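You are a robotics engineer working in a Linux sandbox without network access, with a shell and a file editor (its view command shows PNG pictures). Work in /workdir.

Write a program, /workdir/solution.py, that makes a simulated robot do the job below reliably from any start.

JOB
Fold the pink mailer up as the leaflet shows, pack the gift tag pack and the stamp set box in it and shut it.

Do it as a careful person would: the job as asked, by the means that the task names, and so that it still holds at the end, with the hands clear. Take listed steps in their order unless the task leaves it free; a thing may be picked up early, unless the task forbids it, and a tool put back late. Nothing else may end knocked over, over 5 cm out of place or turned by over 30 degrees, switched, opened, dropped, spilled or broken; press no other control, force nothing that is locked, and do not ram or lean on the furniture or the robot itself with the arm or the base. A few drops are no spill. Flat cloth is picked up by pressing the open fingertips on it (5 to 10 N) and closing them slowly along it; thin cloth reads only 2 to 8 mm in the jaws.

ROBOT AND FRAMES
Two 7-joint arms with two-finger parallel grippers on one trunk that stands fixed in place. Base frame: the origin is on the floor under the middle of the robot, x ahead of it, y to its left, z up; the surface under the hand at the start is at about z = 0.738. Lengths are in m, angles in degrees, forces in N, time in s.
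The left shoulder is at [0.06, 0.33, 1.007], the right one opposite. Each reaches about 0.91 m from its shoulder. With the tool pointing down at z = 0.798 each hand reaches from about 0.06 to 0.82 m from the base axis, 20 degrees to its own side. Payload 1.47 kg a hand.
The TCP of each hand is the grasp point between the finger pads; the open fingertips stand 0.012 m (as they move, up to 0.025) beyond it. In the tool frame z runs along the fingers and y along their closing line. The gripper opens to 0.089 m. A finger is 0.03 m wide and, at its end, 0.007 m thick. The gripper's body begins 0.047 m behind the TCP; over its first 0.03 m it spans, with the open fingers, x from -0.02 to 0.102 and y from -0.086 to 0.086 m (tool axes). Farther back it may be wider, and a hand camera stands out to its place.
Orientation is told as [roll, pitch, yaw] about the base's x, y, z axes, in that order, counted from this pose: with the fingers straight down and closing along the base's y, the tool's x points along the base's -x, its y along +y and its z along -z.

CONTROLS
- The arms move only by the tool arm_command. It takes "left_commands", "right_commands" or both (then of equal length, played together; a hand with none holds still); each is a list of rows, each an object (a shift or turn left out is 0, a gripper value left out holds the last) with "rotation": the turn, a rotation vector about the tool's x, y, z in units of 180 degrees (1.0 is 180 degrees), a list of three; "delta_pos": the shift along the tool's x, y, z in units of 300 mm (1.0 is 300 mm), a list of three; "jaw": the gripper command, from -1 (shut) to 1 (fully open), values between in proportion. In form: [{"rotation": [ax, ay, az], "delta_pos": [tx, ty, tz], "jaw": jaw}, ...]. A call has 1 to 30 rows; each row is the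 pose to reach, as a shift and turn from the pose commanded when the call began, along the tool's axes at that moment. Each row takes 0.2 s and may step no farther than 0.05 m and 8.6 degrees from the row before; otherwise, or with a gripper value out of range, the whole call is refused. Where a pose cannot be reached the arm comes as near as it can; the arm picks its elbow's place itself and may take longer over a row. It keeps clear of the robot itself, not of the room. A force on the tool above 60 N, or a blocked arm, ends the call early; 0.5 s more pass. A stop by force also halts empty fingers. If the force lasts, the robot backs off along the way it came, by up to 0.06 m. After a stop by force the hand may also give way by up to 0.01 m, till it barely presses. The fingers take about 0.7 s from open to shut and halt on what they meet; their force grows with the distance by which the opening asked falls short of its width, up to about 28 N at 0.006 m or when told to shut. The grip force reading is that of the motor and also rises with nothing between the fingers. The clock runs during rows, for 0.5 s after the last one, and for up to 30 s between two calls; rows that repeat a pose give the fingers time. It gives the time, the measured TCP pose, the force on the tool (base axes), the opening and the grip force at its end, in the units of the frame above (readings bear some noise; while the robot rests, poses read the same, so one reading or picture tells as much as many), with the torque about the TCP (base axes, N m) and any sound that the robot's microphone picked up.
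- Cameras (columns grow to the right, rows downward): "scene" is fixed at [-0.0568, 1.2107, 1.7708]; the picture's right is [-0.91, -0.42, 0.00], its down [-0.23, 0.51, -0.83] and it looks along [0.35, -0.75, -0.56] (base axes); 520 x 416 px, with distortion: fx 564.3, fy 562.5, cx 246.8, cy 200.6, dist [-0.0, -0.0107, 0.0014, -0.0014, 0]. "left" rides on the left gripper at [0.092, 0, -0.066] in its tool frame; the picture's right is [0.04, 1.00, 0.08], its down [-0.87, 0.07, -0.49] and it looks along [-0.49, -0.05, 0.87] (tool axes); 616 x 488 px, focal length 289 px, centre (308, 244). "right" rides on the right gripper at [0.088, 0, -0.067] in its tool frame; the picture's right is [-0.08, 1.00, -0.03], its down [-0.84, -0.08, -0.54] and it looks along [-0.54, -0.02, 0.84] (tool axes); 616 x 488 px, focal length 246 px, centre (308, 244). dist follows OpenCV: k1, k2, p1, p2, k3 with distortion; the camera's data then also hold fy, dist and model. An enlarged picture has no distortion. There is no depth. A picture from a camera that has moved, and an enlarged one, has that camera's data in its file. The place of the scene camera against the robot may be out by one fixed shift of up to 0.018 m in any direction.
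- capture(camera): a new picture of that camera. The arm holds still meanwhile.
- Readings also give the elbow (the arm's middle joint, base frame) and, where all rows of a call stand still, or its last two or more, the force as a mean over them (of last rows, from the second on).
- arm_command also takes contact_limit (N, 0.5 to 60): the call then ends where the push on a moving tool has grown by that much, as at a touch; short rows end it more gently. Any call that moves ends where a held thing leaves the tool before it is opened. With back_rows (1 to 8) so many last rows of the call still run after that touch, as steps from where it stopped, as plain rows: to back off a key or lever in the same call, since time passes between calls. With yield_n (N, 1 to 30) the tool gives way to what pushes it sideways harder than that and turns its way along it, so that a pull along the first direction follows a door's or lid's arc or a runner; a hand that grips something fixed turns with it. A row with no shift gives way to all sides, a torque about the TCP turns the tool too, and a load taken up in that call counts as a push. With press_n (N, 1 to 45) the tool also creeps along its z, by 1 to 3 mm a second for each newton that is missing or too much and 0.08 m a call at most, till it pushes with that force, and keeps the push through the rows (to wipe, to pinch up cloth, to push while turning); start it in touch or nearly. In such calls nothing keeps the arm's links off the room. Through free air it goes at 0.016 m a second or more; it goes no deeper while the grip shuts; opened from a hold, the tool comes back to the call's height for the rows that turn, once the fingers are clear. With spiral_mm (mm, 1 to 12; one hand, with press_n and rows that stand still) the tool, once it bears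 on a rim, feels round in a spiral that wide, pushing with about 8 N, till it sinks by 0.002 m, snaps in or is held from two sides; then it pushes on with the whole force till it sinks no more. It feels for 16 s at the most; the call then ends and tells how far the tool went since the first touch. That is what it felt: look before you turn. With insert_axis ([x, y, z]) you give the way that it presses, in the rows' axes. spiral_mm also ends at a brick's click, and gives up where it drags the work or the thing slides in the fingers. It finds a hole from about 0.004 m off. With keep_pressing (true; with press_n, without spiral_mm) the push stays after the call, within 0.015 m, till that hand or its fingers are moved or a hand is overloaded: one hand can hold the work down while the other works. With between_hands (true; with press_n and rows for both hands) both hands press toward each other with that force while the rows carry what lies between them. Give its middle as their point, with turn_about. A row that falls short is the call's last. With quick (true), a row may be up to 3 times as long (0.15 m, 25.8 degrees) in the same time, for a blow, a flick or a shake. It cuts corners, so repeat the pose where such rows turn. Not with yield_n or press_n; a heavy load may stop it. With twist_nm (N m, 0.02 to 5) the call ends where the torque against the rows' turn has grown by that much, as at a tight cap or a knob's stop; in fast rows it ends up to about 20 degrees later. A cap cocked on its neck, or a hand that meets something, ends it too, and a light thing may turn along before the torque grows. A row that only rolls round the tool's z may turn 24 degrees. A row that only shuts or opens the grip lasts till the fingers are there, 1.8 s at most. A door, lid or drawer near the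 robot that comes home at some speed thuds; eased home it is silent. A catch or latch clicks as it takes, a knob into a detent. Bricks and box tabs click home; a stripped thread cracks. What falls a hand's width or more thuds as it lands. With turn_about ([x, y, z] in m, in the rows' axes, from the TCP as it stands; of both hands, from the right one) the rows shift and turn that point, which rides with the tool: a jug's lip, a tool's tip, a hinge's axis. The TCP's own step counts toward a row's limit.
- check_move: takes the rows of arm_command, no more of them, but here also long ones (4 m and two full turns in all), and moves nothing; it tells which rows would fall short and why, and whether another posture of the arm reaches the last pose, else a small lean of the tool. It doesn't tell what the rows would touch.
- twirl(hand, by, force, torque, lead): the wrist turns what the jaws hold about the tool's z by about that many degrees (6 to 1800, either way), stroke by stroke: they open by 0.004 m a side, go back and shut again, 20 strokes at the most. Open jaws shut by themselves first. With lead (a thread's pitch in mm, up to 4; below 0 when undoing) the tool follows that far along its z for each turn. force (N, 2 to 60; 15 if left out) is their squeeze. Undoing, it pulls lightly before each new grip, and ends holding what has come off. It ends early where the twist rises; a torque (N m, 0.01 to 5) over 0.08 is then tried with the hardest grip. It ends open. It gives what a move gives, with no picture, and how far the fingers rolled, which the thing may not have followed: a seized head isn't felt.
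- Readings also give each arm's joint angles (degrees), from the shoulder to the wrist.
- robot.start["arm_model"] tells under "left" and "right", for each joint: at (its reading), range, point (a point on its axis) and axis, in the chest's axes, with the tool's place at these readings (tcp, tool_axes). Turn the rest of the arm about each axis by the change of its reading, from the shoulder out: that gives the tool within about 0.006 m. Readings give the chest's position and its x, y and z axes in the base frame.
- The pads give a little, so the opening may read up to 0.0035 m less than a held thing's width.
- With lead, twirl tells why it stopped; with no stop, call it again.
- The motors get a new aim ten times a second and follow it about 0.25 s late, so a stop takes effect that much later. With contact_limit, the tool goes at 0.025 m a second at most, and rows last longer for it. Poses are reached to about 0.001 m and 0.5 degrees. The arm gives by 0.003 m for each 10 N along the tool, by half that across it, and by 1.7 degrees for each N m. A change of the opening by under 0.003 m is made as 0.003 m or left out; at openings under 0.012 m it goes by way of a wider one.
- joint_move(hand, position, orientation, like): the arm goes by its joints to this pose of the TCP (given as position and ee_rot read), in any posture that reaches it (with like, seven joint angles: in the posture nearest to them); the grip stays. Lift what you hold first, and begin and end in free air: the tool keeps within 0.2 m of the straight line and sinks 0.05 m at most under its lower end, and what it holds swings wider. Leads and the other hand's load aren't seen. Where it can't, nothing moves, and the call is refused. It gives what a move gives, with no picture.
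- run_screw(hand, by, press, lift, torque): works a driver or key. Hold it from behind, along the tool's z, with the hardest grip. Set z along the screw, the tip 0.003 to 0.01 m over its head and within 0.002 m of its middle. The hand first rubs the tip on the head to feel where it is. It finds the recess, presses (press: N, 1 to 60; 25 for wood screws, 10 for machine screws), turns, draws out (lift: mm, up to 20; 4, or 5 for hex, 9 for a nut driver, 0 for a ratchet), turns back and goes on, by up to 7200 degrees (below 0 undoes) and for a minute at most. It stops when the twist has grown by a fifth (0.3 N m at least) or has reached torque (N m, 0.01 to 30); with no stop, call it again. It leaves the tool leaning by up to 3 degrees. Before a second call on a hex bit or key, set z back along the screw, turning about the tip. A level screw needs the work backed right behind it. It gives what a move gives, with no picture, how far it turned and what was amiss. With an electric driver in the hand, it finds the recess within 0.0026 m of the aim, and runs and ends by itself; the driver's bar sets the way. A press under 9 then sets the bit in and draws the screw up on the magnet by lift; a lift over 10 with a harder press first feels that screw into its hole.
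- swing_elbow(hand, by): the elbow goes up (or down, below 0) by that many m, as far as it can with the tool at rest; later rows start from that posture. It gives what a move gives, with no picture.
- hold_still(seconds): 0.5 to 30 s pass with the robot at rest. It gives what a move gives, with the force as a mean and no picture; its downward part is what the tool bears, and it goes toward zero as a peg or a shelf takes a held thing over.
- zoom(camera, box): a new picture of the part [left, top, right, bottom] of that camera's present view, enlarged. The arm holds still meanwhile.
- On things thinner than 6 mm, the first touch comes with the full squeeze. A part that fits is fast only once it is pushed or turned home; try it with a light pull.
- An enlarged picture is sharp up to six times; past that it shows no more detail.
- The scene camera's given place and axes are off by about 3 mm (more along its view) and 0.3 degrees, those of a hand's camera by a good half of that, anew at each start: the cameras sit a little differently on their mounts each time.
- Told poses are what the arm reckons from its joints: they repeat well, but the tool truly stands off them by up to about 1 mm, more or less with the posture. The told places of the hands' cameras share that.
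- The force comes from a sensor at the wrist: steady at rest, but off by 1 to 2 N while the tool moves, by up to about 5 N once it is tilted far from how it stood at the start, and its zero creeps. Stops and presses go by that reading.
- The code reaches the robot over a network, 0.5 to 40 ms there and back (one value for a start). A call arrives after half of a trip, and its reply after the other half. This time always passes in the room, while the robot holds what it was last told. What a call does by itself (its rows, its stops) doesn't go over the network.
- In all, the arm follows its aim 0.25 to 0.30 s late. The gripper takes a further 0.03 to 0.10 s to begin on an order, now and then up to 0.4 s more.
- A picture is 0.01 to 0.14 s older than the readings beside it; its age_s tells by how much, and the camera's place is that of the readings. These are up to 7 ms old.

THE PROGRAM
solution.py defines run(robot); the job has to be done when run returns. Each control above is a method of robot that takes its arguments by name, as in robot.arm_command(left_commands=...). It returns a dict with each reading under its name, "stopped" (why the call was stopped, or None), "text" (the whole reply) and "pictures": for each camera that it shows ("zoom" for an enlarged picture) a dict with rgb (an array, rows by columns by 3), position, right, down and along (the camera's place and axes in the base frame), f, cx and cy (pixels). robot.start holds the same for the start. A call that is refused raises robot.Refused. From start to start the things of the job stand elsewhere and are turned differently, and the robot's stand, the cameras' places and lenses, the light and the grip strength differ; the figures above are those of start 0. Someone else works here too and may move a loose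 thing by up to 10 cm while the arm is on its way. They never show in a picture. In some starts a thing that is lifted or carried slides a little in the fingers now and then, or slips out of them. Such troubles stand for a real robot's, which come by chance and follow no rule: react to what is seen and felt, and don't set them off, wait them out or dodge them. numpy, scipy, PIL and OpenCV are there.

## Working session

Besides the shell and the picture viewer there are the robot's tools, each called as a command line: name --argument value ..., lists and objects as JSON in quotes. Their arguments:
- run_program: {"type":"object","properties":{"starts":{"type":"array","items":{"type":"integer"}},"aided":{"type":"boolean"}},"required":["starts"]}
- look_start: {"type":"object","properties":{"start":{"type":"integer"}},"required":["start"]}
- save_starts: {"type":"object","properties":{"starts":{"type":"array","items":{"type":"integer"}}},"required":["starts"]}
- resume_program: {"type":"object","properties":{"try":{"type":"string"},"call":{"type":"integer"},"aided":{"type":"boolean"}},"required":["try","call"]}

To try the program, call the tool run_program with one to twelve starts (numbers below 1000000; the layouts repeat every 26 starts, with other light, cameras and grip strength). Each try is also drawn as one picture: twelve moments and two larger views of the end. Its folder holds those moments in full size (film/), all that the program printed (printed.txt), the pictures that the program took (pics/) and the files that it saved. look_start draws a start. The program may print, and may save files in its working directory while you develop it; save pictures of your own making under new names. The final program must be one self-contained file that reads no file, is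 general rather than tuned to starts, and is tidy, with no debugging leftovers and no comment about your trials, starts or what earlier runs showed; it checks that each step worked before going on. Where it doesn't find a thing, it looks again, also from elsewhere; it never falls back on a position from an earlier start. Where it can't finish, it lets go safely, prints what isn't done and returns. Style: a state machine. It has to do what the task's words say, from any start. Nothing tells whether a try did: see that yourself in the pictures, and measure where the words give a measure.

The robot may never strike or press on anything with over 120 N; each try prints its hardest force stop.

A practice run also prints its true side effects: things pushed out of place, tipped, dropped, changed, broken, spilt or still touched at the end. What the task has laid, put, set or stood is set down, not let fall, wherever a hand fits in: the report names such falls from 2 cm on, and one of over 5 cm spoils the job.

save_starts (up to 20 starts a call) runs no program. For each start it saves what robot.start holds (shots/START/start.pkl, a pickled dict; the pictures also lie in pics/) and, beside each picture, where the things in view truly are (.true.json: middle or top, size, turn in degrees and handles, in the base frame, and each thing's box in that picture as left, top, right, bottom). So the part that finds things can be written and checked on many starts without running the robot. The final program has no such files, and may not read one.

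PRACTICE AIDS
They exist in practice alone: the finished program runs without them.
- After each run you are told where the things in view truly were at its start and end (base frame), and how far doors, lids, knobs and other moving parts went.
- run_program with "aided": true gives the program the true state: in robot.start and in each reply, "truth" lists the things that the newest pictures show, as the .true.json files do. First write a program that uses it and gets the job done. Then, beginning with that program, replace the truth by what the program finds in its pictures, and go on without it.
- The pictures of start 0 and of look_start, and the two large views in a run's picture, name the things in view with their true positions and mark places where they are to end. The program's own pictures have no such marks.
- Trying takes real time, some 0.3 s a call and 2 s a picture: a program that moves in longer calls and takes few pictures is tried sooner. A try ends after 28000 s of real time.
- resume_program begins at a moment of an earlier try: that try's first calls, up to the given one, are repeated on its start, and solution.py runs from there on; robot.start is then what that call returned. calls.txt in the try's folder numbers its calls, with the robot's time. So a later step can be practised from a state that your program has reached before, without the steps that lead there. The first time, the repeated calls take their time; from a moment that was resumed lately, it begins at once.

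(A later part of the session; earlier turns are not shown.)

run_program --starts '[145,146,147,148,149]'

```text
start 145: the program ran to its end; ended at 451 s after 298 calls; force stops 0; side effects: none; picture: runs/094_start145/film.png
truly, at the start (base frame, m): pink mailer middle [0.587, 0.094, 0.732], turned -73.0 degrees; gift tag pack middle [0.689, -0.17, 0.74], turned 49.0 degrees; pink mailer inside top [0.591, 0.095, 0.734], turned -73.0 degrees; stamp set box middle [0.581, 0.454, 0.74], turned 68.0 degrees; pink mailer left inner wall middle [0.533, 0.272, 0.732], turned to 0.0 degrees (shut 90.0, open 0.0); pink mailer left wall top middle [0.543, 0.24, 0.732], turned to 0.0 degrees (shut 90.0, open 0.0); pink mailer left front ear middle [0.476, 0.174, 0.732], turned to -0.0 degrees (shut 90.0, open 0.0); pink mailer left outer wall middle [0.552, 0.208, 0.732], turned to -0.0 degrees (shut 90.0, open 0.0); pen pot middle [0.398, 0.591, 0.783], turned -39.0 degrees; pink mailer left back ear middle [0.635, 0.222, 0.732], turned to 0.0 degrees (shut 90.0, open 0.0); pink mailer front wall middle [0.506, 0.07, 0.732], turned to 0.0 degrees (shut 90.0, open 0.0); pink mailer left lid wing middle [0.719, 0.238, 0.732], turned to 0.0 degrees (shut 90.0, open 0.0); pink mailer back wall middle [0.668, 0.119, 0.732], turned to -0.0 degrees (shut 90.0, open 0.0); water mister middle [0.719, 0.588, 0.843], turned 126.0 degrees
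truly, at the end (base frame, m): pink mailer left wall top middle [0.538, 0.0, 0.794], turned to 89.9 degrees (shut 90.0, open 0.0); pink mailer right wall top middle [0.503, 0.167, 0.794], turned to 86.0 degrees (shut 90.0, open 0.0); pink mailer left lid wing middle [0.535, 0.009, 0.769], turned to 93.0 degrees (shut 90.0, open 0.0); pink mailer left outer wall middle [0.538, -0.003, 0.763], turned to 89.5 degrees (shut 90.0, open 0.0); pink mailer right lid wing middle [0.504, 0.158, 0.769], turned to 92.7 degrees (shut 90.0, open 0.0); pink mailer right outer wall middle [0.503, 0.171, 0.763], turned to 89.6 degrees (shut 90.0, open 0.0); pink mailer left inner wall middle [0.537, 0.004, 0.764], turned to 89.5 degrees (shut 90.0, open 0.0); pink mailer right inner wall middle [0.504, 0.164, 0.764], turned to 93.3 degrees (shut 90.0, open 0.0); pink mailer lid middle [0.52, 0.084, 0.791], turned to 91.3 degrees (shut 90.0, open 0.0); pink mailer front wall middle [0.574, 0.095, 0.763], turned to 89.2 degrees (shut 90.0, open 0.0); pink mailer back wall middle [0.468, 0.073, 0.763], turned to 91.2 degrees (shut 90.0, open 0.0); pen pot middle [0.398, 0.591, 0.783], turned -39.0 degrees; water mister middle [0.719, 0.588, 0.843], turned 126.0 degrees
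truly, parts that move: pink mailer left inner wall turns from 90 (shut) to 0 (open) degrees: 0 at the start, 0 to 108.9 on the way, 89.5 at the end; pink mailer left wall top turns from 90 (shut) to 0 (open) degrees: 0 at the start, -0.4 to 99.3 on the way, 89.9 at the end; pink mailer left front ear turns from 90 (shut) to 0 (open) degrees: -0 at the start, -34 to 152.1 on the way, 89.5 at the end; pink mailer left outer wall turns from 90 (shut) to 0 (open) degrees: -0 at the start, -0 to 90.4 on the way, 89.5 at the end; pink mailer left back ear turns from 90 (shut) to 0 (open) degrees: 0 at the start, -28.2 to 147.2 on the way, 89.5 at the end; pink mailer front wall turns from 90 (shut) to 0 (open) degrees: 0 at the start, 0 to 148.4 on the way, 89.2 at the end; pink mailer left lid wing turns from 90 (shut) to 0 (open) degrees: 0 at the start, 0 to 164.3 on the way, 93 at the end; pink mailer back wall turns from 90 (shut) to 0 (open) degrees: -0 at the start, -0 to 148.4 on the way, 91.2 at the end
The mailer is folded, packed and shut.

start 146: the program ran to its end; ended at 445 s after 296 calls; force stops 0; side effects: none; picture: runs/094_start146/film.png
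truly, at the start (base frame, m): pink mailer middle [0.512, 0.082, 0.748], turned 171.0 degrees; gift tag pack middle [0.53, 0.362, 0.756], turned 51.0 degrees; pink mailer inside top [0.512, 0.078, 0.749], turned 171.0 degrees; stamp set box middle [0.521, -0.248, 0.755], turned -133.0 degrees; pink mailer right front ear middle [0.417, 0.181, 0.748], turned to -0.0 degrees (shut 90.0, open 0.0); pink mailer lid middle [0.487, -0.084, 0.748], turned to -0.0 degrees (shut 90.0, open 0.0); pink mailer tuck flap middle [0.475, -0.162, 0.748], turned to -0.0 degrees (shut 90.0, open 0.0); pink mailer right lid wing middle [0.388, -0.069, 0.748], turned to 0.0 degrees (shut 90.0, open 0.0); pink mailer front wall middle [0.525, 0.165, 0.748], turned to 0.0 degrees (shut 90.0, open 0.0); pink mailer back wall middle [0.499, -0.002, 0.748], turned to -0.0 degrees (shut 90.0, open 0.0); pink mailer left lid wing middle [0.585, -0.099, 0.748], turned to 0.0 degrees (shut 90.0, open 0.0); pink mailer right back ear middle [0.392, 0.016, 0.748], turned to 0.0 degrees (shut 90.0, open 0.0); pink mailer right outer wall middle [0.395, 0.1, 0.748], turned to -0.0 degrees (shut 90.0, open 0.0); pink mailer right wall top middle [0.361, 0.105, 0.748], turned to -0.0 degrees (shut 90.0, open 0.0); pink mailer right inner wall middle [0.328, 0.11, 0.748], turned to -0.0 degrees (shut 90.0, open 0.0); pink mailer left back ear middle [0.607, -0.017, 0.748], turned to 0.0 degrees (shut 90.0, open 0.0)
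truly, at the end (base frame, m): pink mailer left wall top middle [0.508, -0.05, 0.809], turned to 92.7 degrees (shut 90.0, open 0.0); pink mailer right wall top middle [0.518, 0.12, 0.809], turned to 92.8 degrees (shut 90.0, open 0.0); pink mailer left lid wing middle [0.507, -0.04, 0.784], turned to 92.7 degrees (shut 90.0, open 0.0); pink mailer left outer wall middle [0.508, -0.053, 0.779], turned to 89.6 degrees (shut 90.0, open 0.0); pink mailer right lid wing middle [0.516, 0.111, 0.784], turned to 92.9 degrees (shut 90.0, open 0.0); pink mailer right outer wall middle [0.518, 0.124, 0.779], turned to 89.6 degrees (shut 90.0, open 0.0); pink mailer left inner wall middle [0.508, -0.046, 0.779], turned to 86.6 degrees (shut 90.0, open 0.0); pink mailer right inner wall middle [0.517, 0.117, 0.779], turned to 86.6 degrees (shut 90.0, open 0.0); pink mailer lid middle [0.512, 0.035, 0.807], turned to 91.4 degrees (shut 90.0, open 0.0); pink mailer front wall middle [0.567, 0.032, 0.778], turned to 89.3 degrees (shut 90.0, open 0.0); pink mailer back wall middle [0.459, 0.038, 0.779], turned to 91.1 degrees (shut 90.0, open 0.0); glue bottle middle [0.822, -0.382, 0.834], turned -87.0 degrees
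truly, parts that move: pink mailer right front ear turns from 90 (shut) to 0 (open) degrees: -0 at the start, -27.9 to 153.2 on the way, 89.5 at the end; pink mailer lid turns from 90 (shut) to 0 (open) degrees: -0 at the start, -1.3 to 91.4 on the way, 91.4 at the end; pink mailer tuck flap turns from 90 (shut) to 0 (open) degrees: -0 at the start, -0 to 121.4 on the way, 88.1 at the end; pink mailer right lid wing turns from 90 (shut) to 0 (open) degrees: 0 at the start, 0 to 162.9 on the way, 92.9 at the end; pink mailer front wall turns from 90 (shut) to 0 (open) degrees: 0 at the start, 0 to 146.8 on the way, 89.3 at the end; pink mailer back wall turns from 90 (shut) to 0 (open) degrees: -0 at the start, -0 to 148 on the way, 91.1 at the end; pink mailer left lid wing turns from 90 (shut) to 0 (open) degrees: 0 at the start, 0 to 163.2 on the way, 92.7 at the end; pink mailer right back ear turns from 90 (shut) to 0 (open) degrees: 0 at the start, -27.2 to 148.7 on the way, 89.5 at the end
The mailer is folded, packed and shut.

start 147: the program ran to its end; ended at 449 s after 309 calls; force stops 0; side effects: none; picture: runs/094_start147/film.png
truly, at the start (base frame, m): pink mailer middle [0.59, 0.117, 0.746], turned -159.0 degrees; gift tag pack middle [0.55, 0.389, 0.753], turned 60.0 degrees; pink mailer inside top [0.591, 0.113, 0.747], turned -159.0 degrees; stamp set box middle [0.598, -0.204, 0.753], turned -79.0 degrees; pink mailer right inner wall middle [0.416, 0.05, 0.746], turned to 0.0 degrees (shut 90.0, open 0.0); pink mailer right front ear middle [0.459, 0.156, 0.746], turned to -0.0 degrees (shut 90.0, open 0.0); pink mailer right wall top middle [0.447, 0.062, 0.746], turned to 0.0 degrees (shut 90.0, open 0.0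); pink mailer right back ear middle [0.518, 0.0, 0.746], turned to 0.0 degrees (shut 90.0, open 0.0); pink mailer right outer wall middle [0.479, 0.074, 0.746], turned to -0.0 degrees (shut 90.0, open 0.0); pink mailer right lid wing middle [0.557, -0.076, 0.746], turned to 0.0 degrees (shut 90.0, open 0.0); pink mailer front wall middle [0.56, 0.195, 0.746], turned to 0.0 degrees (shut 90.0, open 0.0); water mister middle [0.414, 0.534, 0.857], turned -112.0 degrees; pink mailer back wall middle [0.62, 0.037, 0.746], turned to -0.0 degrees (shut 90.0, open 0.0); pink mailer lid middle [0.649, -0.04, 0.746], turned to -0.0 degrees (shut 90.0, open 0.0); pink mailer left front ear middle [0.662, 0.233, 0.746], turned to -0.0 degrees (shut 90.0, open 0.0); pink mailer tuck flap middle [0.677, -0.114, 0.746], turned to -0.0 degrees (shut 90.0, open 0.0)
truly, at the end (base frame, m): pink mailer left wall top middle [0.533, -0.034, 0.807], turned to 88.7 degrees (shut 90.0, open 0.0); pink mailer right wall top middle [0.492, 0.132, 0.807], turned to 92.7 degrees (shut 90.0, open 0.0); pink mailer left lid wing middle [0.53, -0.025, 0.782], turned to 93.3 degrees (shut 90.0, open 0.0); pink mailer left outer wall middle [0.534, -0.037, 0.777], turned to 89.5 degrees (shut 90.0, open 0.0); pink mailer right lid wing middle [0.494, 0.122, 0.782], turned to 93.0 degrees (shut 90.0, open 0.0); pink mailer right outer wall middle [0.492, 0.135, 0.777], turned to 89.6 degrees (shut 90.0, open 0.0); pink mailer left inner wall middle [0.532, -0.03, 0.777], turned to 90.6 degrees (shut 90.0, open 0.0); pink mailer right inner wall middle [0.493, 0.128, 0.777], turned to 86.6 degrees (shut 90.0, open 0.0); pink mailer lid middle [0.513, 0.049, 0.804], turned to 91.3 degrees (shut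 90.0, open 0.0); pink mailer front wall middle [0.566, 0.062, 0.776], turned to 89.2 degrees (shut 90.0, open 0.0); pink mailer back wall middle [0.461, 0.036, 0.776], turned to 91.2 degrees (shut 90.0, open 0.0); water mister middle [0.414, 0.534, 0.857], turned -112.0 degrees; plastic cup middle [0.58, 0.575, 0.794], turned 42.0 degrees
truly, parts that move: pink mailer right inner wall turns from 90 (shut) to 0 (open) degrees: 0 at the start, 0 to 102.8 on the way, 86.6 at the end; pink mailer right front ear turns from 90 (shut) to 0 (open) degrees: -0 at the start, -27.9 to 151.3 on the way, 89.5 at the end; pink mailer right wall top turns from 90 (shut) to 0 (open) degrees: 0 at the start, 0 to 98.1 on the way, 92.7 at the end; pink mailer right back ear turns from 90 (shut) to 0 (open) degrees: 0 at the start, -31.2 to 148.2 on the way, 89.5 at the end; pink mailer right outer wall turns from 90 (shut) to 0 (open) degrees: -0 at the start, -0 to 90.4 on the way, 89.6 at the end; pink mailer right lid wing turns from 90 (shut) to 0 (open) degrees: 0 at the start, 0 to 162.6 on the way, 93 at the end; pink mailer front wall turns from 90 (shut) to 0 (open) degrees: 0 at the start, 0 to 146.9 on the way, 89.2 at the end; pink mailer back wall turns from 90 (shut) to 0 (open) degrees: -0 at the start, -0 to 149.1 on the way, 91.2 at the end
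The mailer is folded, packed and shut.

start 148: the program ran to its end; ended at 470 s after 313 calls; force stops 0; side effects: none; picture: runs/094_start148/film.png
truly, at the start (base frame, m): pink mailer middle [0.623, 0.039, 0.744], turned 172.0 degrees; gift tag pack middle [0.541, 0.344, 0.751], turned 83.0 degrees; pink mailer inside top [0.622, 0.035, 0.745], turned 172.0 degrees; stamp set box middle [0.57, -0.285, 0.751], turned -12.0 degrees; pink mailer right lid wing middle [0.501, -0.113, 0.744], turned to 0.0 degrees (shut 90.0, open 0.0); pink mailer right front ear middle [0.527, 0.136, 0.744], turned to -0.0 degrees (shut 90.0, open 0.0); pink mailer right inner wall middle [0.438, 0.065, 0.744], turned to 0.0 degrees (shut 90.0, open 0.0); pink mailer right wall top middle [0.471, 0.06, 0.744], turned to 0.0 degrees (shut 90.0, open 0.0); pink mailer right back ear middle [0.504, -0.028, 0.744], turned to 0.0 degrees (shut 90.0, open 0.0); pink mailer right outer wall middle [0.505, 0.056, 0.744], turned to -0.0 degrees (shut 90.0, open 0.0); pink mailer lid middle [0.599, -0.127, 0.744], turned to -0.0 degrees (shut 90.0, open 0.0); pink mailer tuck flap middle [0.588, -0.205, 0.744], turned to -0.0 degrees (shut 90.0, open 0.0); pink mailer back wall middle [0.611, -0.045, 0.744], turned to -0.0 degrees (shut 90.0, open 0.0); pink mailer front wall middle [0.635, 0.122, 0.744], turned to 0.0 degrees (shut 90.0, open 0.0); pink mailer left lid wing middle [0.698, -0.141, 0.744], turned to 0.0 degrees (shut 90.0, open 0.0); pink mailer left back ear middle [0.719, -0.059, 0.744], turned to 0.0 degrees (shut 90.0, open 0.0)
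truly, at the end (base frame, m): pink mailer right wall top middle [0.507, 0.063, 0.805], turned to 84.2 degrees (shut 90.0, open 0.0); pink mailer left wall top middle [0.539, -0.105, 0.805], turned to 85.6 degrees (shut 90.0, open 0.0); pink mailer right lid wing middle [0.508, 0.053, 0.78], turned to 93.1 degrees (shut 90.0, open 0.0); pink mailer right outer wall middle [0.507, 0.066, 0.775], turned to 89.6 degrees (shut 90.0, open 0.0); pink mailer left lid wing middle [0.536, -0.096, 0.78], turned to 91.7 degrees (shut 90.0, open 0.0); pink mailer left outer wall middle [0.539, -0.108, 0.775], turned to 89.6 degrees (shut 90.0, open 0.0); pink mailer right inner wall middle [0.508, 0.059, 0.776], turned to 95.1 degrees (shut 90.0, open 0.0); pink mailer left inner wall middle [0.538, -0.101, 0.775], turned to 93.7 degrees (shut 90.0, open 0.0); pink mailer lid middle [0.523, -0.021, 0.802], turned to 91.3 degrees (shut 90.0, open 0.0); pink mailer front wall middle [0.577, -0.011, 0.774], turned to 89.1 degrees (shut 90.0, open 0.0); pink mailer back wall middle [0.471, -0.031, 0.774], turned to 91.2 degrees (shut 90.0, open 0.0)
truly, parts that move: pink mailer right lid wing turns from 90 (shut) to 0 (open) degrees: 0 at the start, 0 to 164.3 on the way, 93.1 at the end; pink mailer right front ear turns from 90 (shut) to 0 (open) degrees: -0 at the start, -37.9 to 151.8 on the way, 89.5 at the end; pink mailer right inner wall turns from 90 (shut) to 0 (open) degrees: 0 at the start, 0 to 107.3 on the way, 95.1 at the end; pink mailer right wall top turns from 90 (shut) to 0 (open) degrees: 0 at the start, -0.3 to 99.4 on the way, 84.2 at the end; pink mailer right back ear turns from 90 (shut) to 0 (open) degrees: 0 at the start, -36.4 to 146.3 on the way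, 89.5 at the end; pink mailer right outer wall turns from 90 (shut) to 0 (open) degrees: -0 at the start, -0 to 90.4 on the way, 89.6 at the end; pink mailer lid turns from 90 (shut) to 0 (open) degrees: -0 at the start, -1.6 to 91.3 on the way, 91.3 at the end; pink mailer tuck flap turns from 90 (shut) to 0 (open) degrees: -0 at the start, -0 to 120.6 on the way, 88.3 at the end
The mailer is folded, packed and shut.

start 149: the program ran to its end; ended at 423 s after 284 calls; force stops 0; side effects: none; picture: runs/094_start149/film.png
truly, at the start (base frame, m): pink mailer middle [0.545, 0.109, 0.745], turned -27.0 degrees; gift tag pack middle [0.558, 0.473, 0.753], turned -79.0 degrees; pink mailer inside top [0.547, 0.113, 0.747], turned -27.0 degrees; stamp set box middle [0.538, -0.158, 0.752], turned 70.0 degrees; pink mailer front wall middle [0.507, 0.034, 0.745], turned to 0.0 degrees (shut 90.0, open 0.0); pink mailer right front ear middle [0.605, -0.014, 0.745], turned to -0.0 degrees (shut 90.0, open 0.0); pink mailer left front ear middle [0.411, 0.084, 0.745], turned to -0.0 degrees (shut 90.0, open 0.0); glue bottle middle [0.504, -0.312, 0.831], turned 101.0 degrees; pink mailer right outer wall middle [0.651, 0.056, 0.745], turned to -0.0 degrees (shut 90.0, open 0.0); pink mailer left outer wall middle [0.439, 0.163, 0.745], turned to -0.0 degrees (shut 90.0, open 0.0); pink mailer left back ear middle [0.486, 0.232, 0.745], turned to 0.0 degrees (shut 90.0, open 0.0); pink mailer left inner wall middle [0.379, 0.193, 0.745], turned to 0.0 degrees (shut 90.0, open 0.0); pink mailer left wall top middle [0.409, 0.178, 0.745], turned to -0.0 degrees (shut 90.0, open 0.0); pink mailer right wall top middle [0.682, 0.04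, 0.745], turned to 0.0 degrees (shut 90.0, open 0.0); pink mailer left lid wing middle [0.532, 0.304, 0.745], turned to 0.0 degrees (shut 90.0, open 0.0); pink mailer right inner wall middle [0.711, 0.025, 0.745], turned to 0.0 degrees (shut 90.0, open 0.0)
truly, at the end (base frame, m): pink mailer middle [0.491, 0.14, 0.745], turned 97.0 degrees; pink mailer left wall top middle [0.502, 0.056, 0.806], turned to 91.9 degrees (shut 90.0, open 0.0); pink mailer right wall top middle [0.48, 0.225, 0.806], turned to 89.1 degrees (shut 90.0, open 0.0); pink mailer left lid wing middle [0.5, 0.065, 0.782], turned to 93.5 degrees (shut 90.0, open 0.0); pink mailer left outer wall middle [0.502, 0.053, 0.776], turned to 89.6 degrees (shut 90.0, open 0.0); pink mailer right lid wing middle [0.48, 0.215, 0.782], turned to 94.1 degrees (shut 90.0, open 0.0); pink mailer right outer wall middle [0.479, 0.228, 0.776], turned to 89.5 degrees (shut 90.0, open 0.0); pink mailer left inner wall middle [0.501, 0.06, 0.776], turned to 87.4 degrees (shut 90.0, open 0.0); pink mailer right inner wall middle [0.48, 0.221, 0.776], turned to 90.2 degrees (shut 90.0, open 0.0); pink mailer lid middle [0.491, 0.14, 0.804], turned to 91.3 degrees (shut 90.0, open 0.0); pink mailer front wall middle [0.545, 0.147, 0.775], turned to 89.2 degrees (shut 90.0, open 0.0); pink mailer back wall middle [0.438, 0.133, 0.776], turned to 91.2 degrees (shut 90.0, open 0.0); glue bottle middle [0.504, -0.312, 0.831], turned 101.0 degrees; water mister middle [0.435, 0.622, 0.856], turned 3.0 degrees; plastic cup middle [0.614, -0.382, 0.794], turned -33.0 degrees
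truly, parts that move: pink mailer front wall turns from 90 (shut) to 0 (open) degrees: 0 at the start, 0 to 151.8 on the way, 89.2 at the end; pink mailer right front ear turns from 90 (shut) to 0 (open) degrees: -0 at the start, -47.9 to 153.9 on the way, 89.5 at the end; pink mailer left front ear turns from 90 (shut) to 0 (open) degrees: -0 at the start, -47.9 to 151.2 on the way, 89.5 at the end; pink mailer right outer wall turns from 90 (shut) to 0 (open) degrees: -0 at the start, -0 to 90.4 on the way, 89.5 at the end; pink mailer left outer wall turns from 90 (shut) to 0 (open) degrees: -0 at the start, -0 to 90.4 on the way, 89.6 at the end; pink mailer left back ear turns from 90 (shut) to 0 (open) degrees: 0 at the start, -34.3 to 147.6 on the way, 89.5 at the end; pink mailer left inner wall turns from 90 (shut) to 0 (open) degrees: 0 at the start, 0 to 106.8 on the way, 87.4 at the end; pink mailer left wall top turns from 90 (shut) to 0 (open) degrees: -0 at the start, -0.3 to 99.1 on the way, 91.9 at the end
The mailer is folded, packed and shut.
```

```bash
cd /workdir; ls runs/093_start140 runs/093_start140/pics | head -80; cat runs/093_start140/calls.txt | cut -c1-200 | sed -n '120,230p'
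```

```text
runs/093_start140:
calls.txt
film
film.png
pics
printed.txt
solution.py

runs/093_start140/pics:
000_left.json
000_left.png
000_right.json
000_right.png
000_scene.json
000_scene.png
003_left.json
003_left.png
004_right.json
004_right.png
008_left.json
008_left.png
009_right.json
009_right.png
013_left.json
013_left.png
021_left.json
021_left.png
024_left.json
024_left.png
025_right.json
025_right.png
027_left.json
027_left.png
028_right.json
028_right.png
041_left.json
041_left.png
042_right.json
042_right.png
044_left.json
044_left.png
045_right.json
045_right.png
055_left.json
055_left.png
056_right.json
056_right.png
059_left.json
059_left.png
060_right.json
060_right.png
072_left.json
072_left.png
073_right.json
073_right.png
075_left.json
075_left.png
076_right.json
076_right.png
084_left.json
084_left.png
085_right.json
085_right.png
087_left.json
087_left.png
088_right.json
088_right.png
107_left.json
107_left.png
108_right.json
108_right.png
112_left.json
112_left.png
113_right.json
113_right.png
120_left.json
120_left.png
121_right.json
121_right.png
124_left.json
120 176.8 s arm_command
121 178.6 s arm_command
122 178.6 s capture
123 178.6 s capture
124 181.8 s arm_command
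125 181.8 s capture
126 181.9 s capture
127 183.4 s arm_command
128 184.6 s arm_command
129 188.2 s arm_command
130 191.8 s arm_command
131 192.5 s arm_command
132 193.3 s arm_command
133 194.1 s arm_command
134 194.8 s arm_command
135 195.6 s arm_command
136 196.4 s arm_command
137 197.1 s arm_command
138 197.9 s arm_command
139 205.4 s hold_still
140 207.8 s arm_command
141 210.8 s arm_command
142 211.8 s arm_command
143 213.3 s arm_command
144 215.5 s arm_command
145 217.3 s arm_command
146 217.3 s capture
147 217.3 s capture
148 220.3 s arm_command
149 220.3 s capture
150 220.3 s capture
151 224.6 s arm_command
152 226.6 s arm_command
153 227.8 s arm_command
154 228.9 s arm_command
155 230.1 s arm_command
156 231.5 s arm_command
157 232.6 s arm_command
158 233.8 s arm_command
159 235.4 s arm_command
160 235.4 s capture
161 235.4 s capture
162 239.9 s arm_command
163 241.1 s arm_command
164 242.2 s arm_command
165 243.4 s arm_command
166 244.6 s arm_command
167 245.9 s arm_command
168 247.1 s arm_command
169 248.3 s arm_command
170 250.2 s arm_command
171 252.2 s swing_elbow
172 255.0 s joint_move
173 255.0 s capture
174 255.1 s capture
175 258.6 s arm_command
176 259.8 s arm_command
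177 261.0 s arm_command
178 262.1 s arm_command
179 263.3 s arm_command
180 264.7 s arm_command
181 265.8 s arm_command
182 267.0 s arm_command
183 269.0 s arm_command
184 270.8 s swing_elbow
185 273.4 s joint_move
186 273.5 s capture
187 273.5 s capture
188 277.1 s arm_command
189 278.3 s arm_command
190 279.4 s arm_command
191 280.6 s arm_command
192 281.8 s arm_command
193 283.5 s arm_command
194 284.7 s arm_command
195 285.9 s arm_command
196 287.9 s arm_command
197 289.6 s swing_elbow
198 292.3 s joint_move
199 292.3 s capture
200 292.4 s capture
201 295.8 s arm_command
202 296.9 s arm_command
203 298.1 s arm_command
204 299.3 s arm_command
205 300.0 s arm_command
206 301.4 s arm_command
207 302.6 s arm_command
208 303.7 s arm_command
209 305.7 s arm_command
210 307.5 s swing_elbow
211 310.1 s joint_move
212 310.1 s capture
213 310.1 s capture
214 313.9 s arm_command
215 315.9 s arm_command
216 317.0 s arm_command
217 318.2 s arm_command
218 319.4 s arm_command
219 320.7 s arm_command
220 321.9 s arm_command
221 323.1 s arm_command
```

View /workdir/runs/093_start140/film.png

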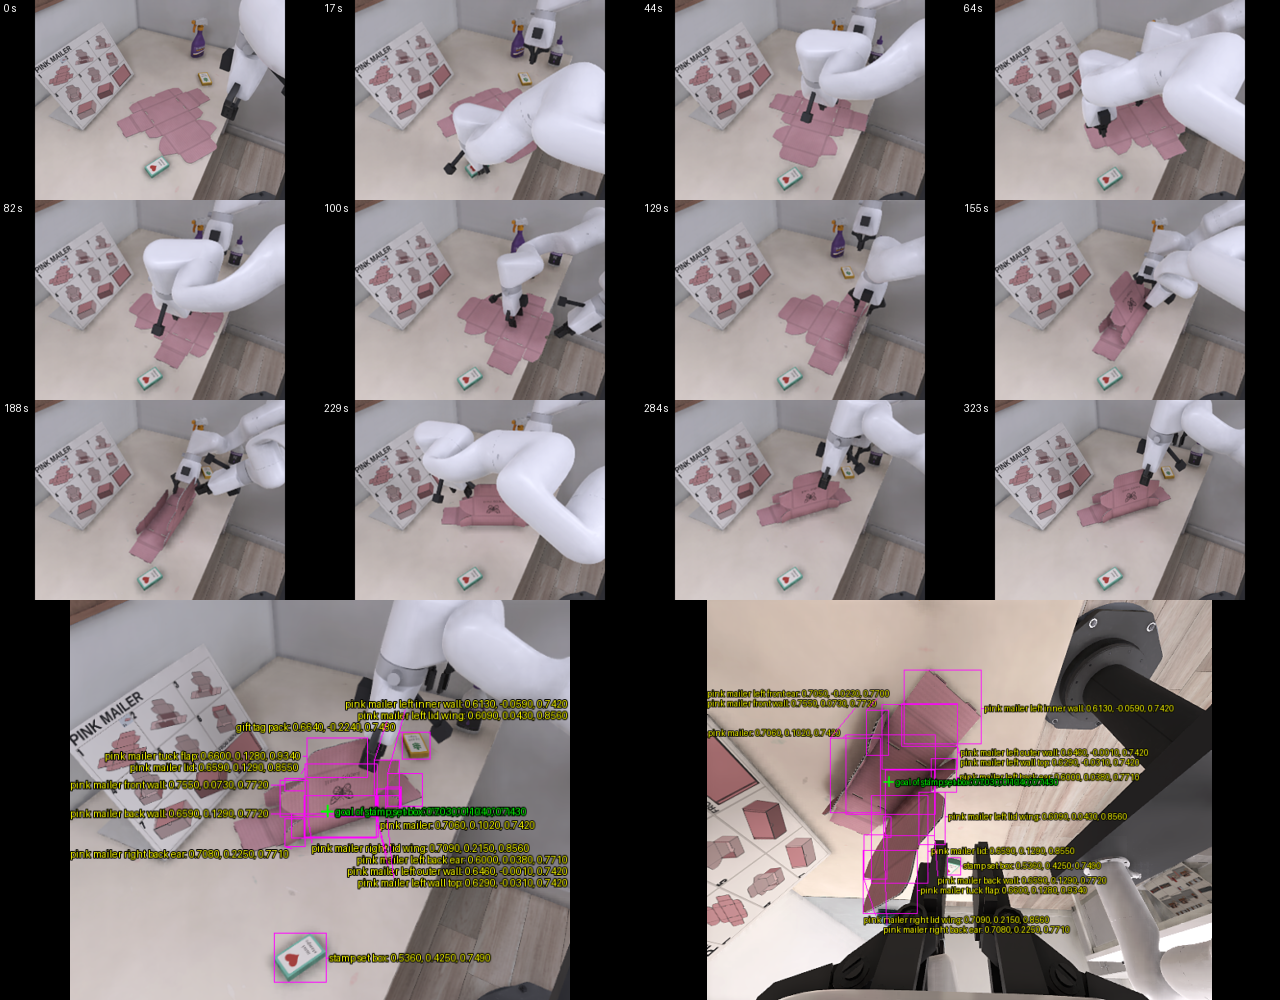

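```bash
cd /workdir && wc -l src/*.py | tail -60; cat b.sh x.sh; cat src/machine.py
```

```text
    56 src/dev.py
   129 src/eyes.py
    30 src/fake.py
    57 src/head.py
   602 src/job.py
   135 src/job1.py
    83 src/job2.py
   372 src/job_038.py
   151 src/machine.py
    63 src/model.py
   219 src/motion.py
     6 src/r1.py
    22 src/r2.py
     8 src/r3.py
    13 src/r4.py
     7 src/r5.py
    36 src/shim.py
   237 src/vision.py
    16 src/x.py
    14 src/xa.py
     4 src/xc.py
    11 src/xold.py
    16 src/xp.py
    25 src/xp2.py
    31 src/xp3.py
     8 src/xq.py
     5 src/xq2.py
     7 src/xs.py
    17 src/xv.py
  2380 total
#!/bin/bash
# b.sh [try call] : dev build of the whole program
cd /workdir; ./mk.sh "src/head.py src/dev.py src/motion.py src/model.py src/vision.py src/eyes.py src/job.py src/machine.py" $@
#!/bin/bash
# x.sh PATCH [try call] : dev build with a patch file on top
cd /workdir; ./mk.sh "src/head.py src/dev.py src/motion.py src/model.py src/vision.py src/eyes.py src/job.py src/machine.py $1" $2 $3
# ---------------------------------------------------------------- the state machine

class State(enum.Enum):
    """The job's steps in their order, and the state that follows a trouble."""
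    SURVEY = 'finding the mailer'
    LINE_UP = "laying it at the table's edge"
    FRONT_WALL = 'folding the front wall'
    BACK_WALL = 'folding the back wall'
    EARS = 'folding the ears in'
    SIDE_WALLS = 'rolling the side walls'
    PACK = 'packing the items'
    FLAPS = 'folding the tuck flap and the wings'
    SHUT = 'shutting the lid'
    DONE = 'done'
    RECOVER = 'letting go and looking again'


MOST_VISITS = 16                # of one step
MOST_RECOVERIES = 5             # in one step


class Job(Worker):
    """Each state checks what was last seen, works on what is amiss, if anything, and names the next state."""

    def __init__(self, robot):
        super().__init__(robot)
        self.step, self.ears_in, self.latched = State.SURVEY, set(), set()

    def on_survey(self):
        self.survey()
        return State.LINE_UP

    def lined_up(self):
        return abs(wrap(self.edge.heading + 180 - self.frame.heading)) < 5 and 22 < self.overhang(114.4) < 38

    def cleared(self):
        """Moves one item that is in the blank's way.  Returns whether none was."""
        for name in ITEMS:
            if self.way_out(name).any():
                self.clear(name)
                return False
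        return True

    def on_line_up(self):
        if self.cleared():
            if self.lined_up() and self.hands.have_touched == set(HANDS):
                return State.FRONT_WALL
            self.line_up()
        return State.LINE_UP

    def on_front_wall(self):
        if not self.edge:
            return State.SURVEY
        if self.angle('front wall') > 72:
            return State.BACK_WALL
        if not self.lined_up():
            return State.LINE_UP
        self.fold_front_wall()
        return State.FRONT_WALL

    def on_back_wall(self):
        if self.angle('back wall') > (85 if self.overfold['back wall'] < 158 else 78):
            return State.EARS
        if abs(wrap(self.edge.heading - self.frame.heading)) < 6 and 22 < self.overhang(-273) < 85:
            self.fold_back_wall()
        else:
            self.turn_round()
        return State.BACK_WALL

    def on_ears(self):
        for hand in self.nearer_first(self.bench.origin)[::-1]:
            if hand not in self.ears_in:
                if self.fold_ears(hand):
                    self.ears_in.add(hand)
                return State.EARS
        return State.SIDE_WALLS

    def on_side_walls(self):
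        if not self.cleared():
            return State.SIDE_WALLS
        for hand in self.nearer_first(self.bench.origin):
            if hand not in self.latched:
                if self.roll_side_wall(hand):
                    self.latched.add(hand)
                self.watch()
                return State.SIDE_WALLS
        return State.PACK

    def on_pack(self):
        for name in ITEMS:
            if self.eyes.filled and name not in self.packed and not self.items[name]:
                self.leave_front_wall()
                self.look_inside(name)
            if name in self.packed:
                continue
            item = self.locate(name)
            if not self.inside(item) and np.linalg.norm(self.way_out(name)) > 50:
                self.hold(OTHER[self.hand_for(item)], ASIDE)
                self.clear(name)
            elif np.linalg.norm(self.frame.to_base(CONTENTS) - self.bench.to_base(CONTENTS), axis=1).max() > 25:
                self.hold(self.holder or self.nearer_first(self.bench.origin)[0])
            else:
                self.pack(name)
            return State.PACK
        return State.FLAPS

    def on_flaps(self):
        hands = self.nearer_first(self.bench.origin)
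        if self.angle('tuck flap') < 40:
            self.fold_tuck(hands[0])
            return State.FLAPS
        for hand in hands:
            if self.angle(f'{hand} lid wing') < 75:
                self.fold_wing(hand)
                return State.FLAPS
        return State.SHUT

    def on_shut(self):
        if self.angle('lid') > 85:
            return State.DONE
        self.shut()
        return State.SHUT

    def on_recover(self):
        self.let_go()
        if self.step is not State.SURVEY:
            self.items = dict.fromkeys(ITEMS)
            self.watch()
        return self.step


def run(robot):
    job, state, visits = Job(robot), State.SURVEY, collections.Counter()
    while state is not State.DONE:
        if state is not State.RECOVER:
            job.step = state
        visits[state, job.step] += 1
        if visits[state, job.step] > (MOST_RECOVERIES if state is State.RECOVER else MOST_VISITS):
            break
        try:
            state = getattr(job, f'on_{state.name.lower()}')(); guard(job, state, visits)
        except (Trouble, robot.Refused) as trouble:
            print(f'While {state.value}: {trouble}'); st(job, 'TROUBLE %s: %s' % (where(trouble), str(trouble)[:160]), True)
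            state = State.RECOVER
    if state is State.DONE:
        print('The mailer is folded, packed and shut.'); log('DONE')
        return
    with contextlib.suppress(Trouble, robot.Refused):
        job.let_go()
    steps = list(State)
    print('Not done:', ', '.join(step.value for step in steps[steps.index(job.step):steps.index(State.DONE)]))
```

```bash
cd /workdir && cat psheet.py; ls runs/093_start140/pics/*.png | tail -24 | xargs -n1 basename | tr '\n' ' '; ls runs/093_start140/film
```

```text
"""psheet.py RUN cols scale names... -> pics/m.png from a run's saved pictures"""
import sys, cv2, numpy as np
run, cols, sc = sys.argv[1], int(sys.argv[2]), float(sys.argv[3]); I=[]
for n in sys.argv[4:]:
    im = cv2.resize(cv2.imread(f'/workdir/runs/{run}/pics/{n}.png'), None, fx=sc, fy=sc, interpolation=cv2.INTER_AREA); cv2.putText(im, n, (4,14), 0, .5, (0,0,255), 1); I.append(im)
while len(I) % cols: I.append(I[0]*0)
cv2.imwrite('/workdir/pics/m.png', np.vstack([np.hstack(I[i:i+cols]) for i in range(0,len(I),cols)]))
112_left.png 113_right.png 120_left.png 121_right.png 124_left.png 125_right.png 147_left.png 148_right.png 150_left.png 151_right.png 174_left.png 175_right.png 177_left.png 178_right.png 189_left.png 190_right.png 204_left.png 205_right.png 218_left.png 219_right.png 232_left.png 233_right.png 246_left.png 247_right.png 00_0s.png
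01_17s.png
02_44s.png
03_64s.png
04_82s.png
05_100s.png
06_129s.png
07_155s.png
08_188s.png
09_229s.png
10_284s.png
11_323s.png
```

```bash
cd /workdir && sed -n 1,345p src/job.py
```

```text
# ---------------------------------------------------------------- working on the mailer

TURN_DEPTH = 170                # how far from the table's edge the blank's hub lies while it is turned
REACH = 670                     # level distance from its shoulder up to which a hand can stand upright
EASY_REACH = 655                # and up to which it can take an item in the way that the mailer needs
HAND_LENGTH = 290               # from the fingertips to the wrist
ASIDE = 140                     # how far the mailer is drawn away from a hand that comes in low from the side
GRIP_HEIGHT = 8                 # of the fingertips over an item's bottom
EAR_STROKE = ((160, 0, 30), (160, 112, 24), (110, 112, 12), (118, 88, 12), (118, 70, 12), (111, 45, 15), (95, 22, 20),
              (75, 9, 24), (60, 13, 24), (55, 21, 24))      # low and rising, or the wall tips and wedges its ear
VANTAGES = ((200, 500, 360), (320, 480, 340), (130, 560, 340), (260, 400, 380))


def about_hub(hub, heading):
    return Frame(Frame(hub, heading).to_base(-HUB), heading)


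class Worker:
    """The robot at the table.  edge lies on the table's near edge; bench is where the mailer is worked on."""

    def __init__(self, robot):
        self.hands = Hands(robot)
        self.eyes = Eyes(robot, self.hands)
        self.shoulder = {hand: np.array(robot.start['arm_model'][hand]['point'][1][:2]) * 1000 for hand in HANDS}
        self.vantages = itertools.cycle(VANTAGES)
        self.edge = self.bench = self.holder = None
        self.items, self.packed, self.rolled, self.barred_way = {}, {}, set(), 0
        self.overfold = {'front wall': 149, 'back wall': 150.5}

    @property
    def frame(self):
        return frame_of(self.eyes.state)

    def angle(self, panel):
        return self.eyes.state.get(panel, 0)

    def overhang(self, v):
        return -self.edge.from_base(self.frame.to_base([0, v, 0]))[1]

    def distance(self, hand, point):
        return np.linalg.norm(point[:2] - self.shoulder[hand])

    def nearer_first(self, point):
        return sorted(HANDS, key=lambda hand: self.distance(hand, point))

    def go(self, hand, *poses, **options):
        return self.hands.move({hand: list(poses)}, **options)

    # looking

    def from_above(self, vantage):
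        self.leave_front_wall()
        room = Frame([0, 0, self.eyes.state['z']], 0)
        self.hands.travel({hand: [room.pose(hand, *vantage, 180, near=17)] * 3 for hand in HANDS})
        return self.eyes.views(HANDS)

    def lookout(self, hand):
        u = self.bench.from_base(self.frame.origin)[0] * SIDE[hand]
        folded_up = self.angle(f'{hand} outer wall') / 90
        return self.bench.pose(hand, u + 150, 15, 200 + 30 * folded_up, 270, out=20 + 13 * folded_up)

    def aside(self, hand):
        """Where an idle hand leaves the other one room over the mailer."""
        return self.lookout(hand).but(self.bench.axes[:, 0] * SIDE[hand] * 130)

    def from_the_sides(self):
        free = [hand for hand in HANDS if hand != self.holder]
        self.hands.travel({hand: [self.lookout(hand)] * 3 for hand in free})
        for hand in free:
            self.hands.raise_elbow(hand)
        return self.eyes.views(free)

    def watch(self):
        self.eyes.measure(self.from_the_sides()); seen(self, self.eyes.loose)

    @contextlib.contextmanager
    def folding(self, angles):
        """Brackets the strokes that are to leave panels at these angles, and measures what they did."""
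        self.eyes.loose = list(angles)
        yield
        self.eyes.expect(angles=angles)
        self.watch()
        self.eyes.loose = []

    def confirm(self, *hands):
        """A last look before a hand meets the mailer."""
        moved = self.eyes.measure(self.eyes.views(hands)); seen(self)
        if moved > 8:
            raise Trouble('the mailer has been moved')

    def find_bench(self, views):
        self.edge = find_edge(views, self.frame.to_base(HUB))
        depth = np.clip(500 + self.edge.from_base([0, 0, 0])[1], 110, 190)
        self.bench = Frame(self.edge.to_base([0, depth, 0]), self.edge.heading)

    def survey(self):
        for hand in HANDS:
            self.hands.raise_elbow(hand)
        views = self.from_above(next(self.vantages))
        self.eyes.find_flat(views)
        self.find_bench(views)
        views += self.from_the_sides()
        self.eyes.calibrate(views)
        self.hands.have_touched.clear()
        self.find_bench(views); log('edge', self.edge.origin, self.edge.heading); seen(self)
        self.items = {name: find_item(views, name, self.frame.origin[2]) for name in ITEMS}

    def locate(self, name):
        """The item as it was last seen.  Where it has been lost, it is searched for."""
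        for vantage in VANTAGES:
            self.items[name] = self.items[name] or find_item(self.from_above(vantage), name, self.frame.origin[2])
            if self.items[name]:
                return self.items[name]
        raise Trouble(f'the {name} is not to be seen')

    # moving the flat blank

    def in_reach(self, hand, pose):
        return 260 < self.distance(hand, pose.point - pose.axes[:, 2] * HAND_LENGTH) < REACH + 20

    def lean_for_reach(self, hand, place):
        """The lean toward its shoulder, as out and near in this frame, that a hand needs to reach its origin."""
        distance = self.distance(hand, place.origin)
        lean = np.interp(distance, [REACH, REACH + 90], [0, 18])
        across, along, _ = place.from_base([*self.shoulder[hand], 0]) * lean / distance
        return across * SIDE[hand], -along

    def at_rim(self, hand, rim, frames):
        """Poses that keep the shut fingertips at a stretch of the flat blank's rim as it passes through frames.

        The hand never leans back from its push: it would ride up.
        """
        places = [Frame(frame.to_base(rim[0]), frame.heading + bearing(rim[1]) - 90) for frame in frames]
        halves, poses = round((150 + SIDE[hand] * places[len(places) // 2].heading) / 180), []
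        for place in places:
            out, near = self.lean_for_reach(hand, place)
            poses.append(place.pose(hand, 0, 0, 0, 180 * halves, out, max(near, 3), spot=(15.5 * (-1) ** halves, 0, 0)))
        return poses

    def slide(self, frames, rims, pins):
        """Pushes the flat blank through these frames by its rim, {hand: stretch}, pinned by {hand: pose}."""
        paths = {hand: self.at_rim(hand, rim, frames) for hand, rim in rims.items()}
        beside = {hand: paths[hand][0].but(self.frame.axes @ rims[hand][1] * 8 + Z * 7) for hand in rims}
        self.hands.travel({hand: [pose.but(Z * 100)] * 3 for hand, pose in {**beside, **pins}.items()})
        self.confirm(*HANDS)
        for hand, pose in pins.items():
            self.hands.press(hand, pose, 7)
        self.hands.move({hand: [pose] for hand, pose in beside.items()})
        self.hands.move({hand: [pose] * 8 for hand, pose in beside.items()}, press_n=4)
        for hand, pose in beside.items():
            self.hands.touched(hand, self.frame.from_base(pose.point - pose.tcp + self.hands.pose[hand].tcp)[2]); log('touched', hand[0], '%.1f' % (self.frame.origin[2] + self.hands.height_error[hand]))
        self.hands.move({hand: path + path[-1:] for hand, path in paths.items()}, stride=8, press_n=4); st(self, 'slid %.0f %s' % (frames[-1].heading - frames[0].heading, {h: n[0][:2] for h, n in rims.items()}))
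        self.hands.lift(*HANDS)
        self.eyes.expect(frames[-1])
        self.watch()

    def swivel(self, turn):
        """Turns the flat blank about a pinned point, as far as one stroke goes, and so draws it to TURN_DEPTH."""
        hub = self.frame.to_base(HUB)
        shift = (self.edge.to_base([0, TURN_DEPTH, 0]) - hub) * [1, 1, 0]
        most = 50 if abs(shift @ self.edge.axes[:, 1]) > 25 else 110
        angles = np.arange(min(abs(turn) + 3, most), 8, -8) * np.sign(turn)
        for angle, share in itertools.product(angles, (1, 0.4, 0)):
            arm = shift / 2 + np.cross(Z, shift) / 2 / math.tan(math.radians(angle / 2))
            pole = hub + arm * share * CORE / max(np.linalg.norm(arm), CORE)
            frames = [Frame(pole + rotation(Z * part) @ (self.frame.origin - pole), self.frame.heading + part)
                      for part in np.linspace(0, angle, 12)]
            for (spot, normal), hand in itertools.product(RIMS, HANDS):
                track = np.array([frame.to_base(spot + 5 * normal) for frame in frames])
                lever = np.cross(self.frame.axes @ normal, track[0] - pole)[2] * np.sign(turn)
                if (lever > 120 and ((track - pole) @ self.edge.axes[:, 0] * SIDE[hand]).min() > 10
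                        and self.edge.from_base(track)[:, 1].min() > 15
                        and all(self.in_reach(hand, pose) for pose in self.at_rim(hand, (spot, normal), frames))):
                    pin = Frame(pole, self.edge.heading).pose(OTHER[hand], 0, 0, BOARD, 270, out=25, spot=(15, 0, 0))
                    return self.slide(frames, {hand: (spot, normal)}, {OTHER[hand]: pin})
        self.barred_way = np.sign(turn)
        raise Trouble('the hands cannot reach round the blank this way')

    def line_up(self):
        """One stroke toward having the front wall hang over the table's edge."""
        turn = wrap(self.edge.heading + 180 - self.frame.heading)
        if abs(turn) > 15:
            return self.swivel(turn - 360 * self.barred_way if turn * self.barred_way > 45 else turn)
        start = self.frame.to_base(HUB)
        end = self.edge.to_base([self.edge.from_base(start)[0], 129, 0])
        way = np.sign((start - end) @ self.frame.axes[:, 1])
        frames = [about_hub(start + (end - start) * share, self.frame.heading + turn * share)
                  for share in np.linspace(0, 1, 5)]
        return self.slide(frames, {hand: (np.array([-SIDE[hand] * 175, way * 50, 0]), way * Y) for hand in HANDS}, {})

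    # the front and back walls

    def pusher_and_holder(self):
        return sorted(HANDS, key=lambda hand: abs(self.distance(hand, self.edge.to_base([0, 100, 0])) - 510))

    def crease(self, hand, arc, wall):
        """Holds a wall so far over that it springs back to upright, and farther each time that it has not."""
        def reached():
            tcp, axes = self.hands.measured(hand)
            return 180 - math.degrees(math.asin(min((self.frame.from_base(tcp + axes @ [15, 0, 24])[2] - 2.8) / 50, 1)))
        goal = self.overfold[wall]
        for depth in (2, 4, 5, 6, 7, 8, 9, 10):
            self.go(hand, arc(min(reached() + 5, goal)).but(-Z * depth))
            if reached() > goal or np.linalg.norm(self.hands.force(hand)) > 32:
                break
        if reached() < 135:
            raise Trouble('the wall did not fold over')
        self.overfold[wall] += 3
        self.hands.wait(7); st(self, 'held %.0f' % reached())
        self.go(hand, arc(reached()), arc(130), stride=8)

    def sidelong(self, hand):
        """The lean that keeps the wrist of a hand at the table's edge between the bases of the arms."""
        return SIDE[hand] * np.clip(self.edge.to_base([0, -180, 0])[1] * 0.15, -24, 24)

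    def fold_front_wall(self):
        pusher, holder = self.pusher_and_holder()
        sidelong = self.sidelong(pusher) - 4

        def tip(v, z, near=33, out=sidelong, u=25):
            return self.frame.turned(180).pose(pusher, u, v, z, 180, out, near, spot=(15, 0, 0))

        def arc(angle):
            radius = np.interp(angle, [30, 60], [52, 50])
            return tip(-54 - radius * cos(angle), 1.5 + radius * sin(angle),
                       np.interp(angle, [30, 80, 125], [33, 45, 26]), np.interp(angle, [85, 125], [sidelong, 0]))

        def hold(z):
            return self.frame.turned(180).pose(holder, 22, 42, z, 180, near=-14, jaw=65, spot=(14, 0, 0))
        self.hands.travel({pusher: [tip(-128, 170, 20), tip(-128, 70)],
                           holder: [self.hands.pose[holder], *[hold(40)] * 3]})
        self.confirm(*HANDS)
        self.hands.press(holder, hold(3), 24); st(self, 'press')
        self.go(pusher, tip(-125, 10))
        if not self.go(pusher, tip(-124, -14), stride=5, contact_limit=12):
            self.edge = None
            raise Trouble("the table's edge is not where it was seen")
        with self.folding({'front wall': 88, 'left front ear': -20, 'right front ear': -20}):
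            self.go(pusher, *map(arc, range(-16, 135, 15)), stride=20); st(self, 'folded')
            self.crease(pusher, arc, 'front wall')
            self.go(pusher, arc(115), arc(95), arc(76), tip(-105, 90), tip(-110, 120, 12, 0, 115))
            self.hands.lift(holder)
            self.go(holder, hold(110))

    def wall_grip(self, hand, angle, jaw, height=28, out=20, frame=None):
        return (frame or self.frame).pose(hand, 33, 54 + height * cos(angle), 1.5 + height * sin(angle), 270,
                                          out=out, near=angle - 90, jaw=jaw)

    def grip_front_wall(self, hand, **how):
        def at(jaw, height=28):
            return self.wall_grip(hand, self.angle('front wall'), jaw, height, **how)
        self.hands.travel({hand: [at(40, 90)] * 3})
        self.confirm(*HANDS)
        self.holder = hand
        self.go(hand, at(40), at(0), at(0)); st(self, 'gripped %.1f' % self.hands.opening(hand))
        if not 0.8 < self.hands.opening(hand) < 6:
            raise Trouble('the front wall is not between the fingers')

    def leave_front_wall(self, angle=87, out=20):
        hand, self.holder = self.holder, None
        if hand:
            self.go(hand, *[self.wall_grip(hand, angle, jaw, height, out)
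                            for jaw, height in ((0, 28), (40, 28), (40, 28), (40, 90))]); st(self, 'left')
            self.watch()

    def turn_round(self):
        """Drags the blank round by its front wall till the lid hangs over the table's edge."""
        hand, idle = self.nearer_first(self.edge.to_base([0, 290, 0]))
        heading = wrap(self.frame.heading - 90 * SIDE[hand]) + 90 * SIDE[hand]
        self.hands.travel({idle: [self.aside(idle)]})
        self.grip_front_wall(hand, out=0, frame=Frame(self.frame.origin, heading))
        overhang = np.interp(-self.edge.from_base([0, 0, 0])[1], [330, 450], [32, 70])
        frames = [about_hub(self.edge.to_base([0, TURN_DEPTH, 0]), part)
                  for part in np.linspace(heading, self.edge.heading, 24)]
        frames.append(about_hub(self.edge.to_base([0, 227 - overhang, 0]), self.edge.heading))
        self.go(hand, *[self.wall_grip(hand, 100, 0, out=0, frame=frame) for frame in frames], swing=8.5, holding=True); st(self, 'turned')
        self.eyes.expect(frames[-1])
        self.leave_front_wall(92, out=0)

    def fold_back_wall(self):
        """Pushes from under the tuck flap, and draws in only once the lid is steep, or the lid's crease would give."""
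        pusher, holder = self.pusher_and_holder()
        sidelong = self.sidelong(pusher) + 4

        def tip(v, z, u=-50, near=50, out=0):
            return self.frame.pose(pusher, u, v, z, 180, out, near, spot=(15, 0, 0))

        def arc(angle):
            radius = np.interp(angle, [0, 30, 60, 82, 92, 105, 115, 125], [204, 207, 206, 185, 150, 100, 70, 50])
            return tip(-54 - radius * cos(angle), 1.5 + radius * sin(angle), np.interp(angle, [90, 115], [-30, -50]),
                       np.interp(angle, [30, 65, 100, 130], [33, 50, 50, 26]),
                       np.interp(angle, [70, 115], [sidelong, 0]))

        def hold(z, u=164):
            return self.frame.pose(holder, u, 8, z, 270, out=35, jaw=55, spot=(15, 0, 0))
        self.hands.travel({pusher: [tip(-270, 130, 30, 20, sidelong / 2), tip(-286, 60, -30, 33, sidelong)],
                           holder: [hold(130), *[hold(90)] * 3]})
        self.confirm(*HANDS)
        self.hands.press(holder, hold(3), 22); st(self, 'press side')
        with self.folding({'back wall': 88, 'left back ear': -20, 'right back ear': -20}):
            self.go(pusher, tip(-283, -15, -30, 33, sidelong), arc(-4.5), *map(arc, range(8, 83, 8))); st(self, 'upright')
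            self.go(pusher, *map(arc, (82, 92, 105, 115, 125, 130)), stride=20); st(self, 'folded')
            self.crease(pusher, arc, 'back wall')
            self.go(pusher, tip(-38, 46), tip(-58, 48), tip(-100, 48), tip(-170, 90, 30, 15)); st(self, 'released')
            self.hands.lift(holder)
            self.go(holder, hold(100, 185))
            self.hands.travel({pusher: [tip(-160, 140, 180, 10), self.frame.pose(pusher, 220, -90, 170, 200, near=10)]})

    # the ears and the side walls

    def hold(self, hand, aside=0):
        """Takes the mailer by its front wall and sets it on the bench, so far toward this hand's side."""
        if self.holder != hand:
            if hand != self.nearer_first(self.frame.origin)[0] and not self.in_reach(hand, self.wall_grip(hand, 88, 0)):
                self.hold(OTHER[hand])
            self.leave_front_wall()
            self.grip_front_wall(hand)
        self.eyes.expect(Frame(self.bench.to_base([SIDE[hand] * aside, 0, 0]), self.bench.heading), {'front wall': 88})
        self.hands.move({hand: [self.wall_grip(hand, 88, 0)], OTHER[hand]: [self.lookout(OTHER[hand])] * 3},
                        holding=True)
        self.hands.raise_elbow(OTHER[hand]); st(self, 'held')
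        self.confirm(OTHER[hand])

    def fold_ears(self, pusher):
        """Sweeps both ears of one side in.  Returns whether they gave way without shifting the mailer."""
        def tip(u, v, z=24):
            return self.frame.pose(pusher, u, v, z, 180, out=np.interp(u, [110, 160], [55, 42]))
        self.hold(OTHER[pusher])
        self.hands.travel({pusher: [tip(160, 0, 60)]})
        ears, before = {f'{pusher} back ear': 85, f'{pusher} front ear': 85}, self.frame
        with self.folding(ears):
            for way in (-1, 1):
                self.go(pusher, *[tip(u, way * v, z) for u, v, z in EAR_STROKE]); st(self, 'ear folded')
                if np.linalg.norm(self.hands.force(pusher)) > 12:
                    raise Trouble('the hand was held up at an ear')
                self.hands.wait(2)
                self.go(pusher, tip(60, way * 13), tip(110, way * 13))
            self.go(pusher, tip(160, 0, 60))
        return min(map(self.angle, ears)) > 55 and abs(before.from_base(self.frame.origin)[0]) < 4

    def raise_back_wall(self, pusher):
        """Pushes the lid upright by its wing, so that the back ear fits under the side wall's top."""
        def tip(u, v):
            return self.frame.pose(pusher, u, v, 125, 180, out=55)
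        self.hands.travel({pusher: [tip(165, 0), tip(165, -115)]})
```

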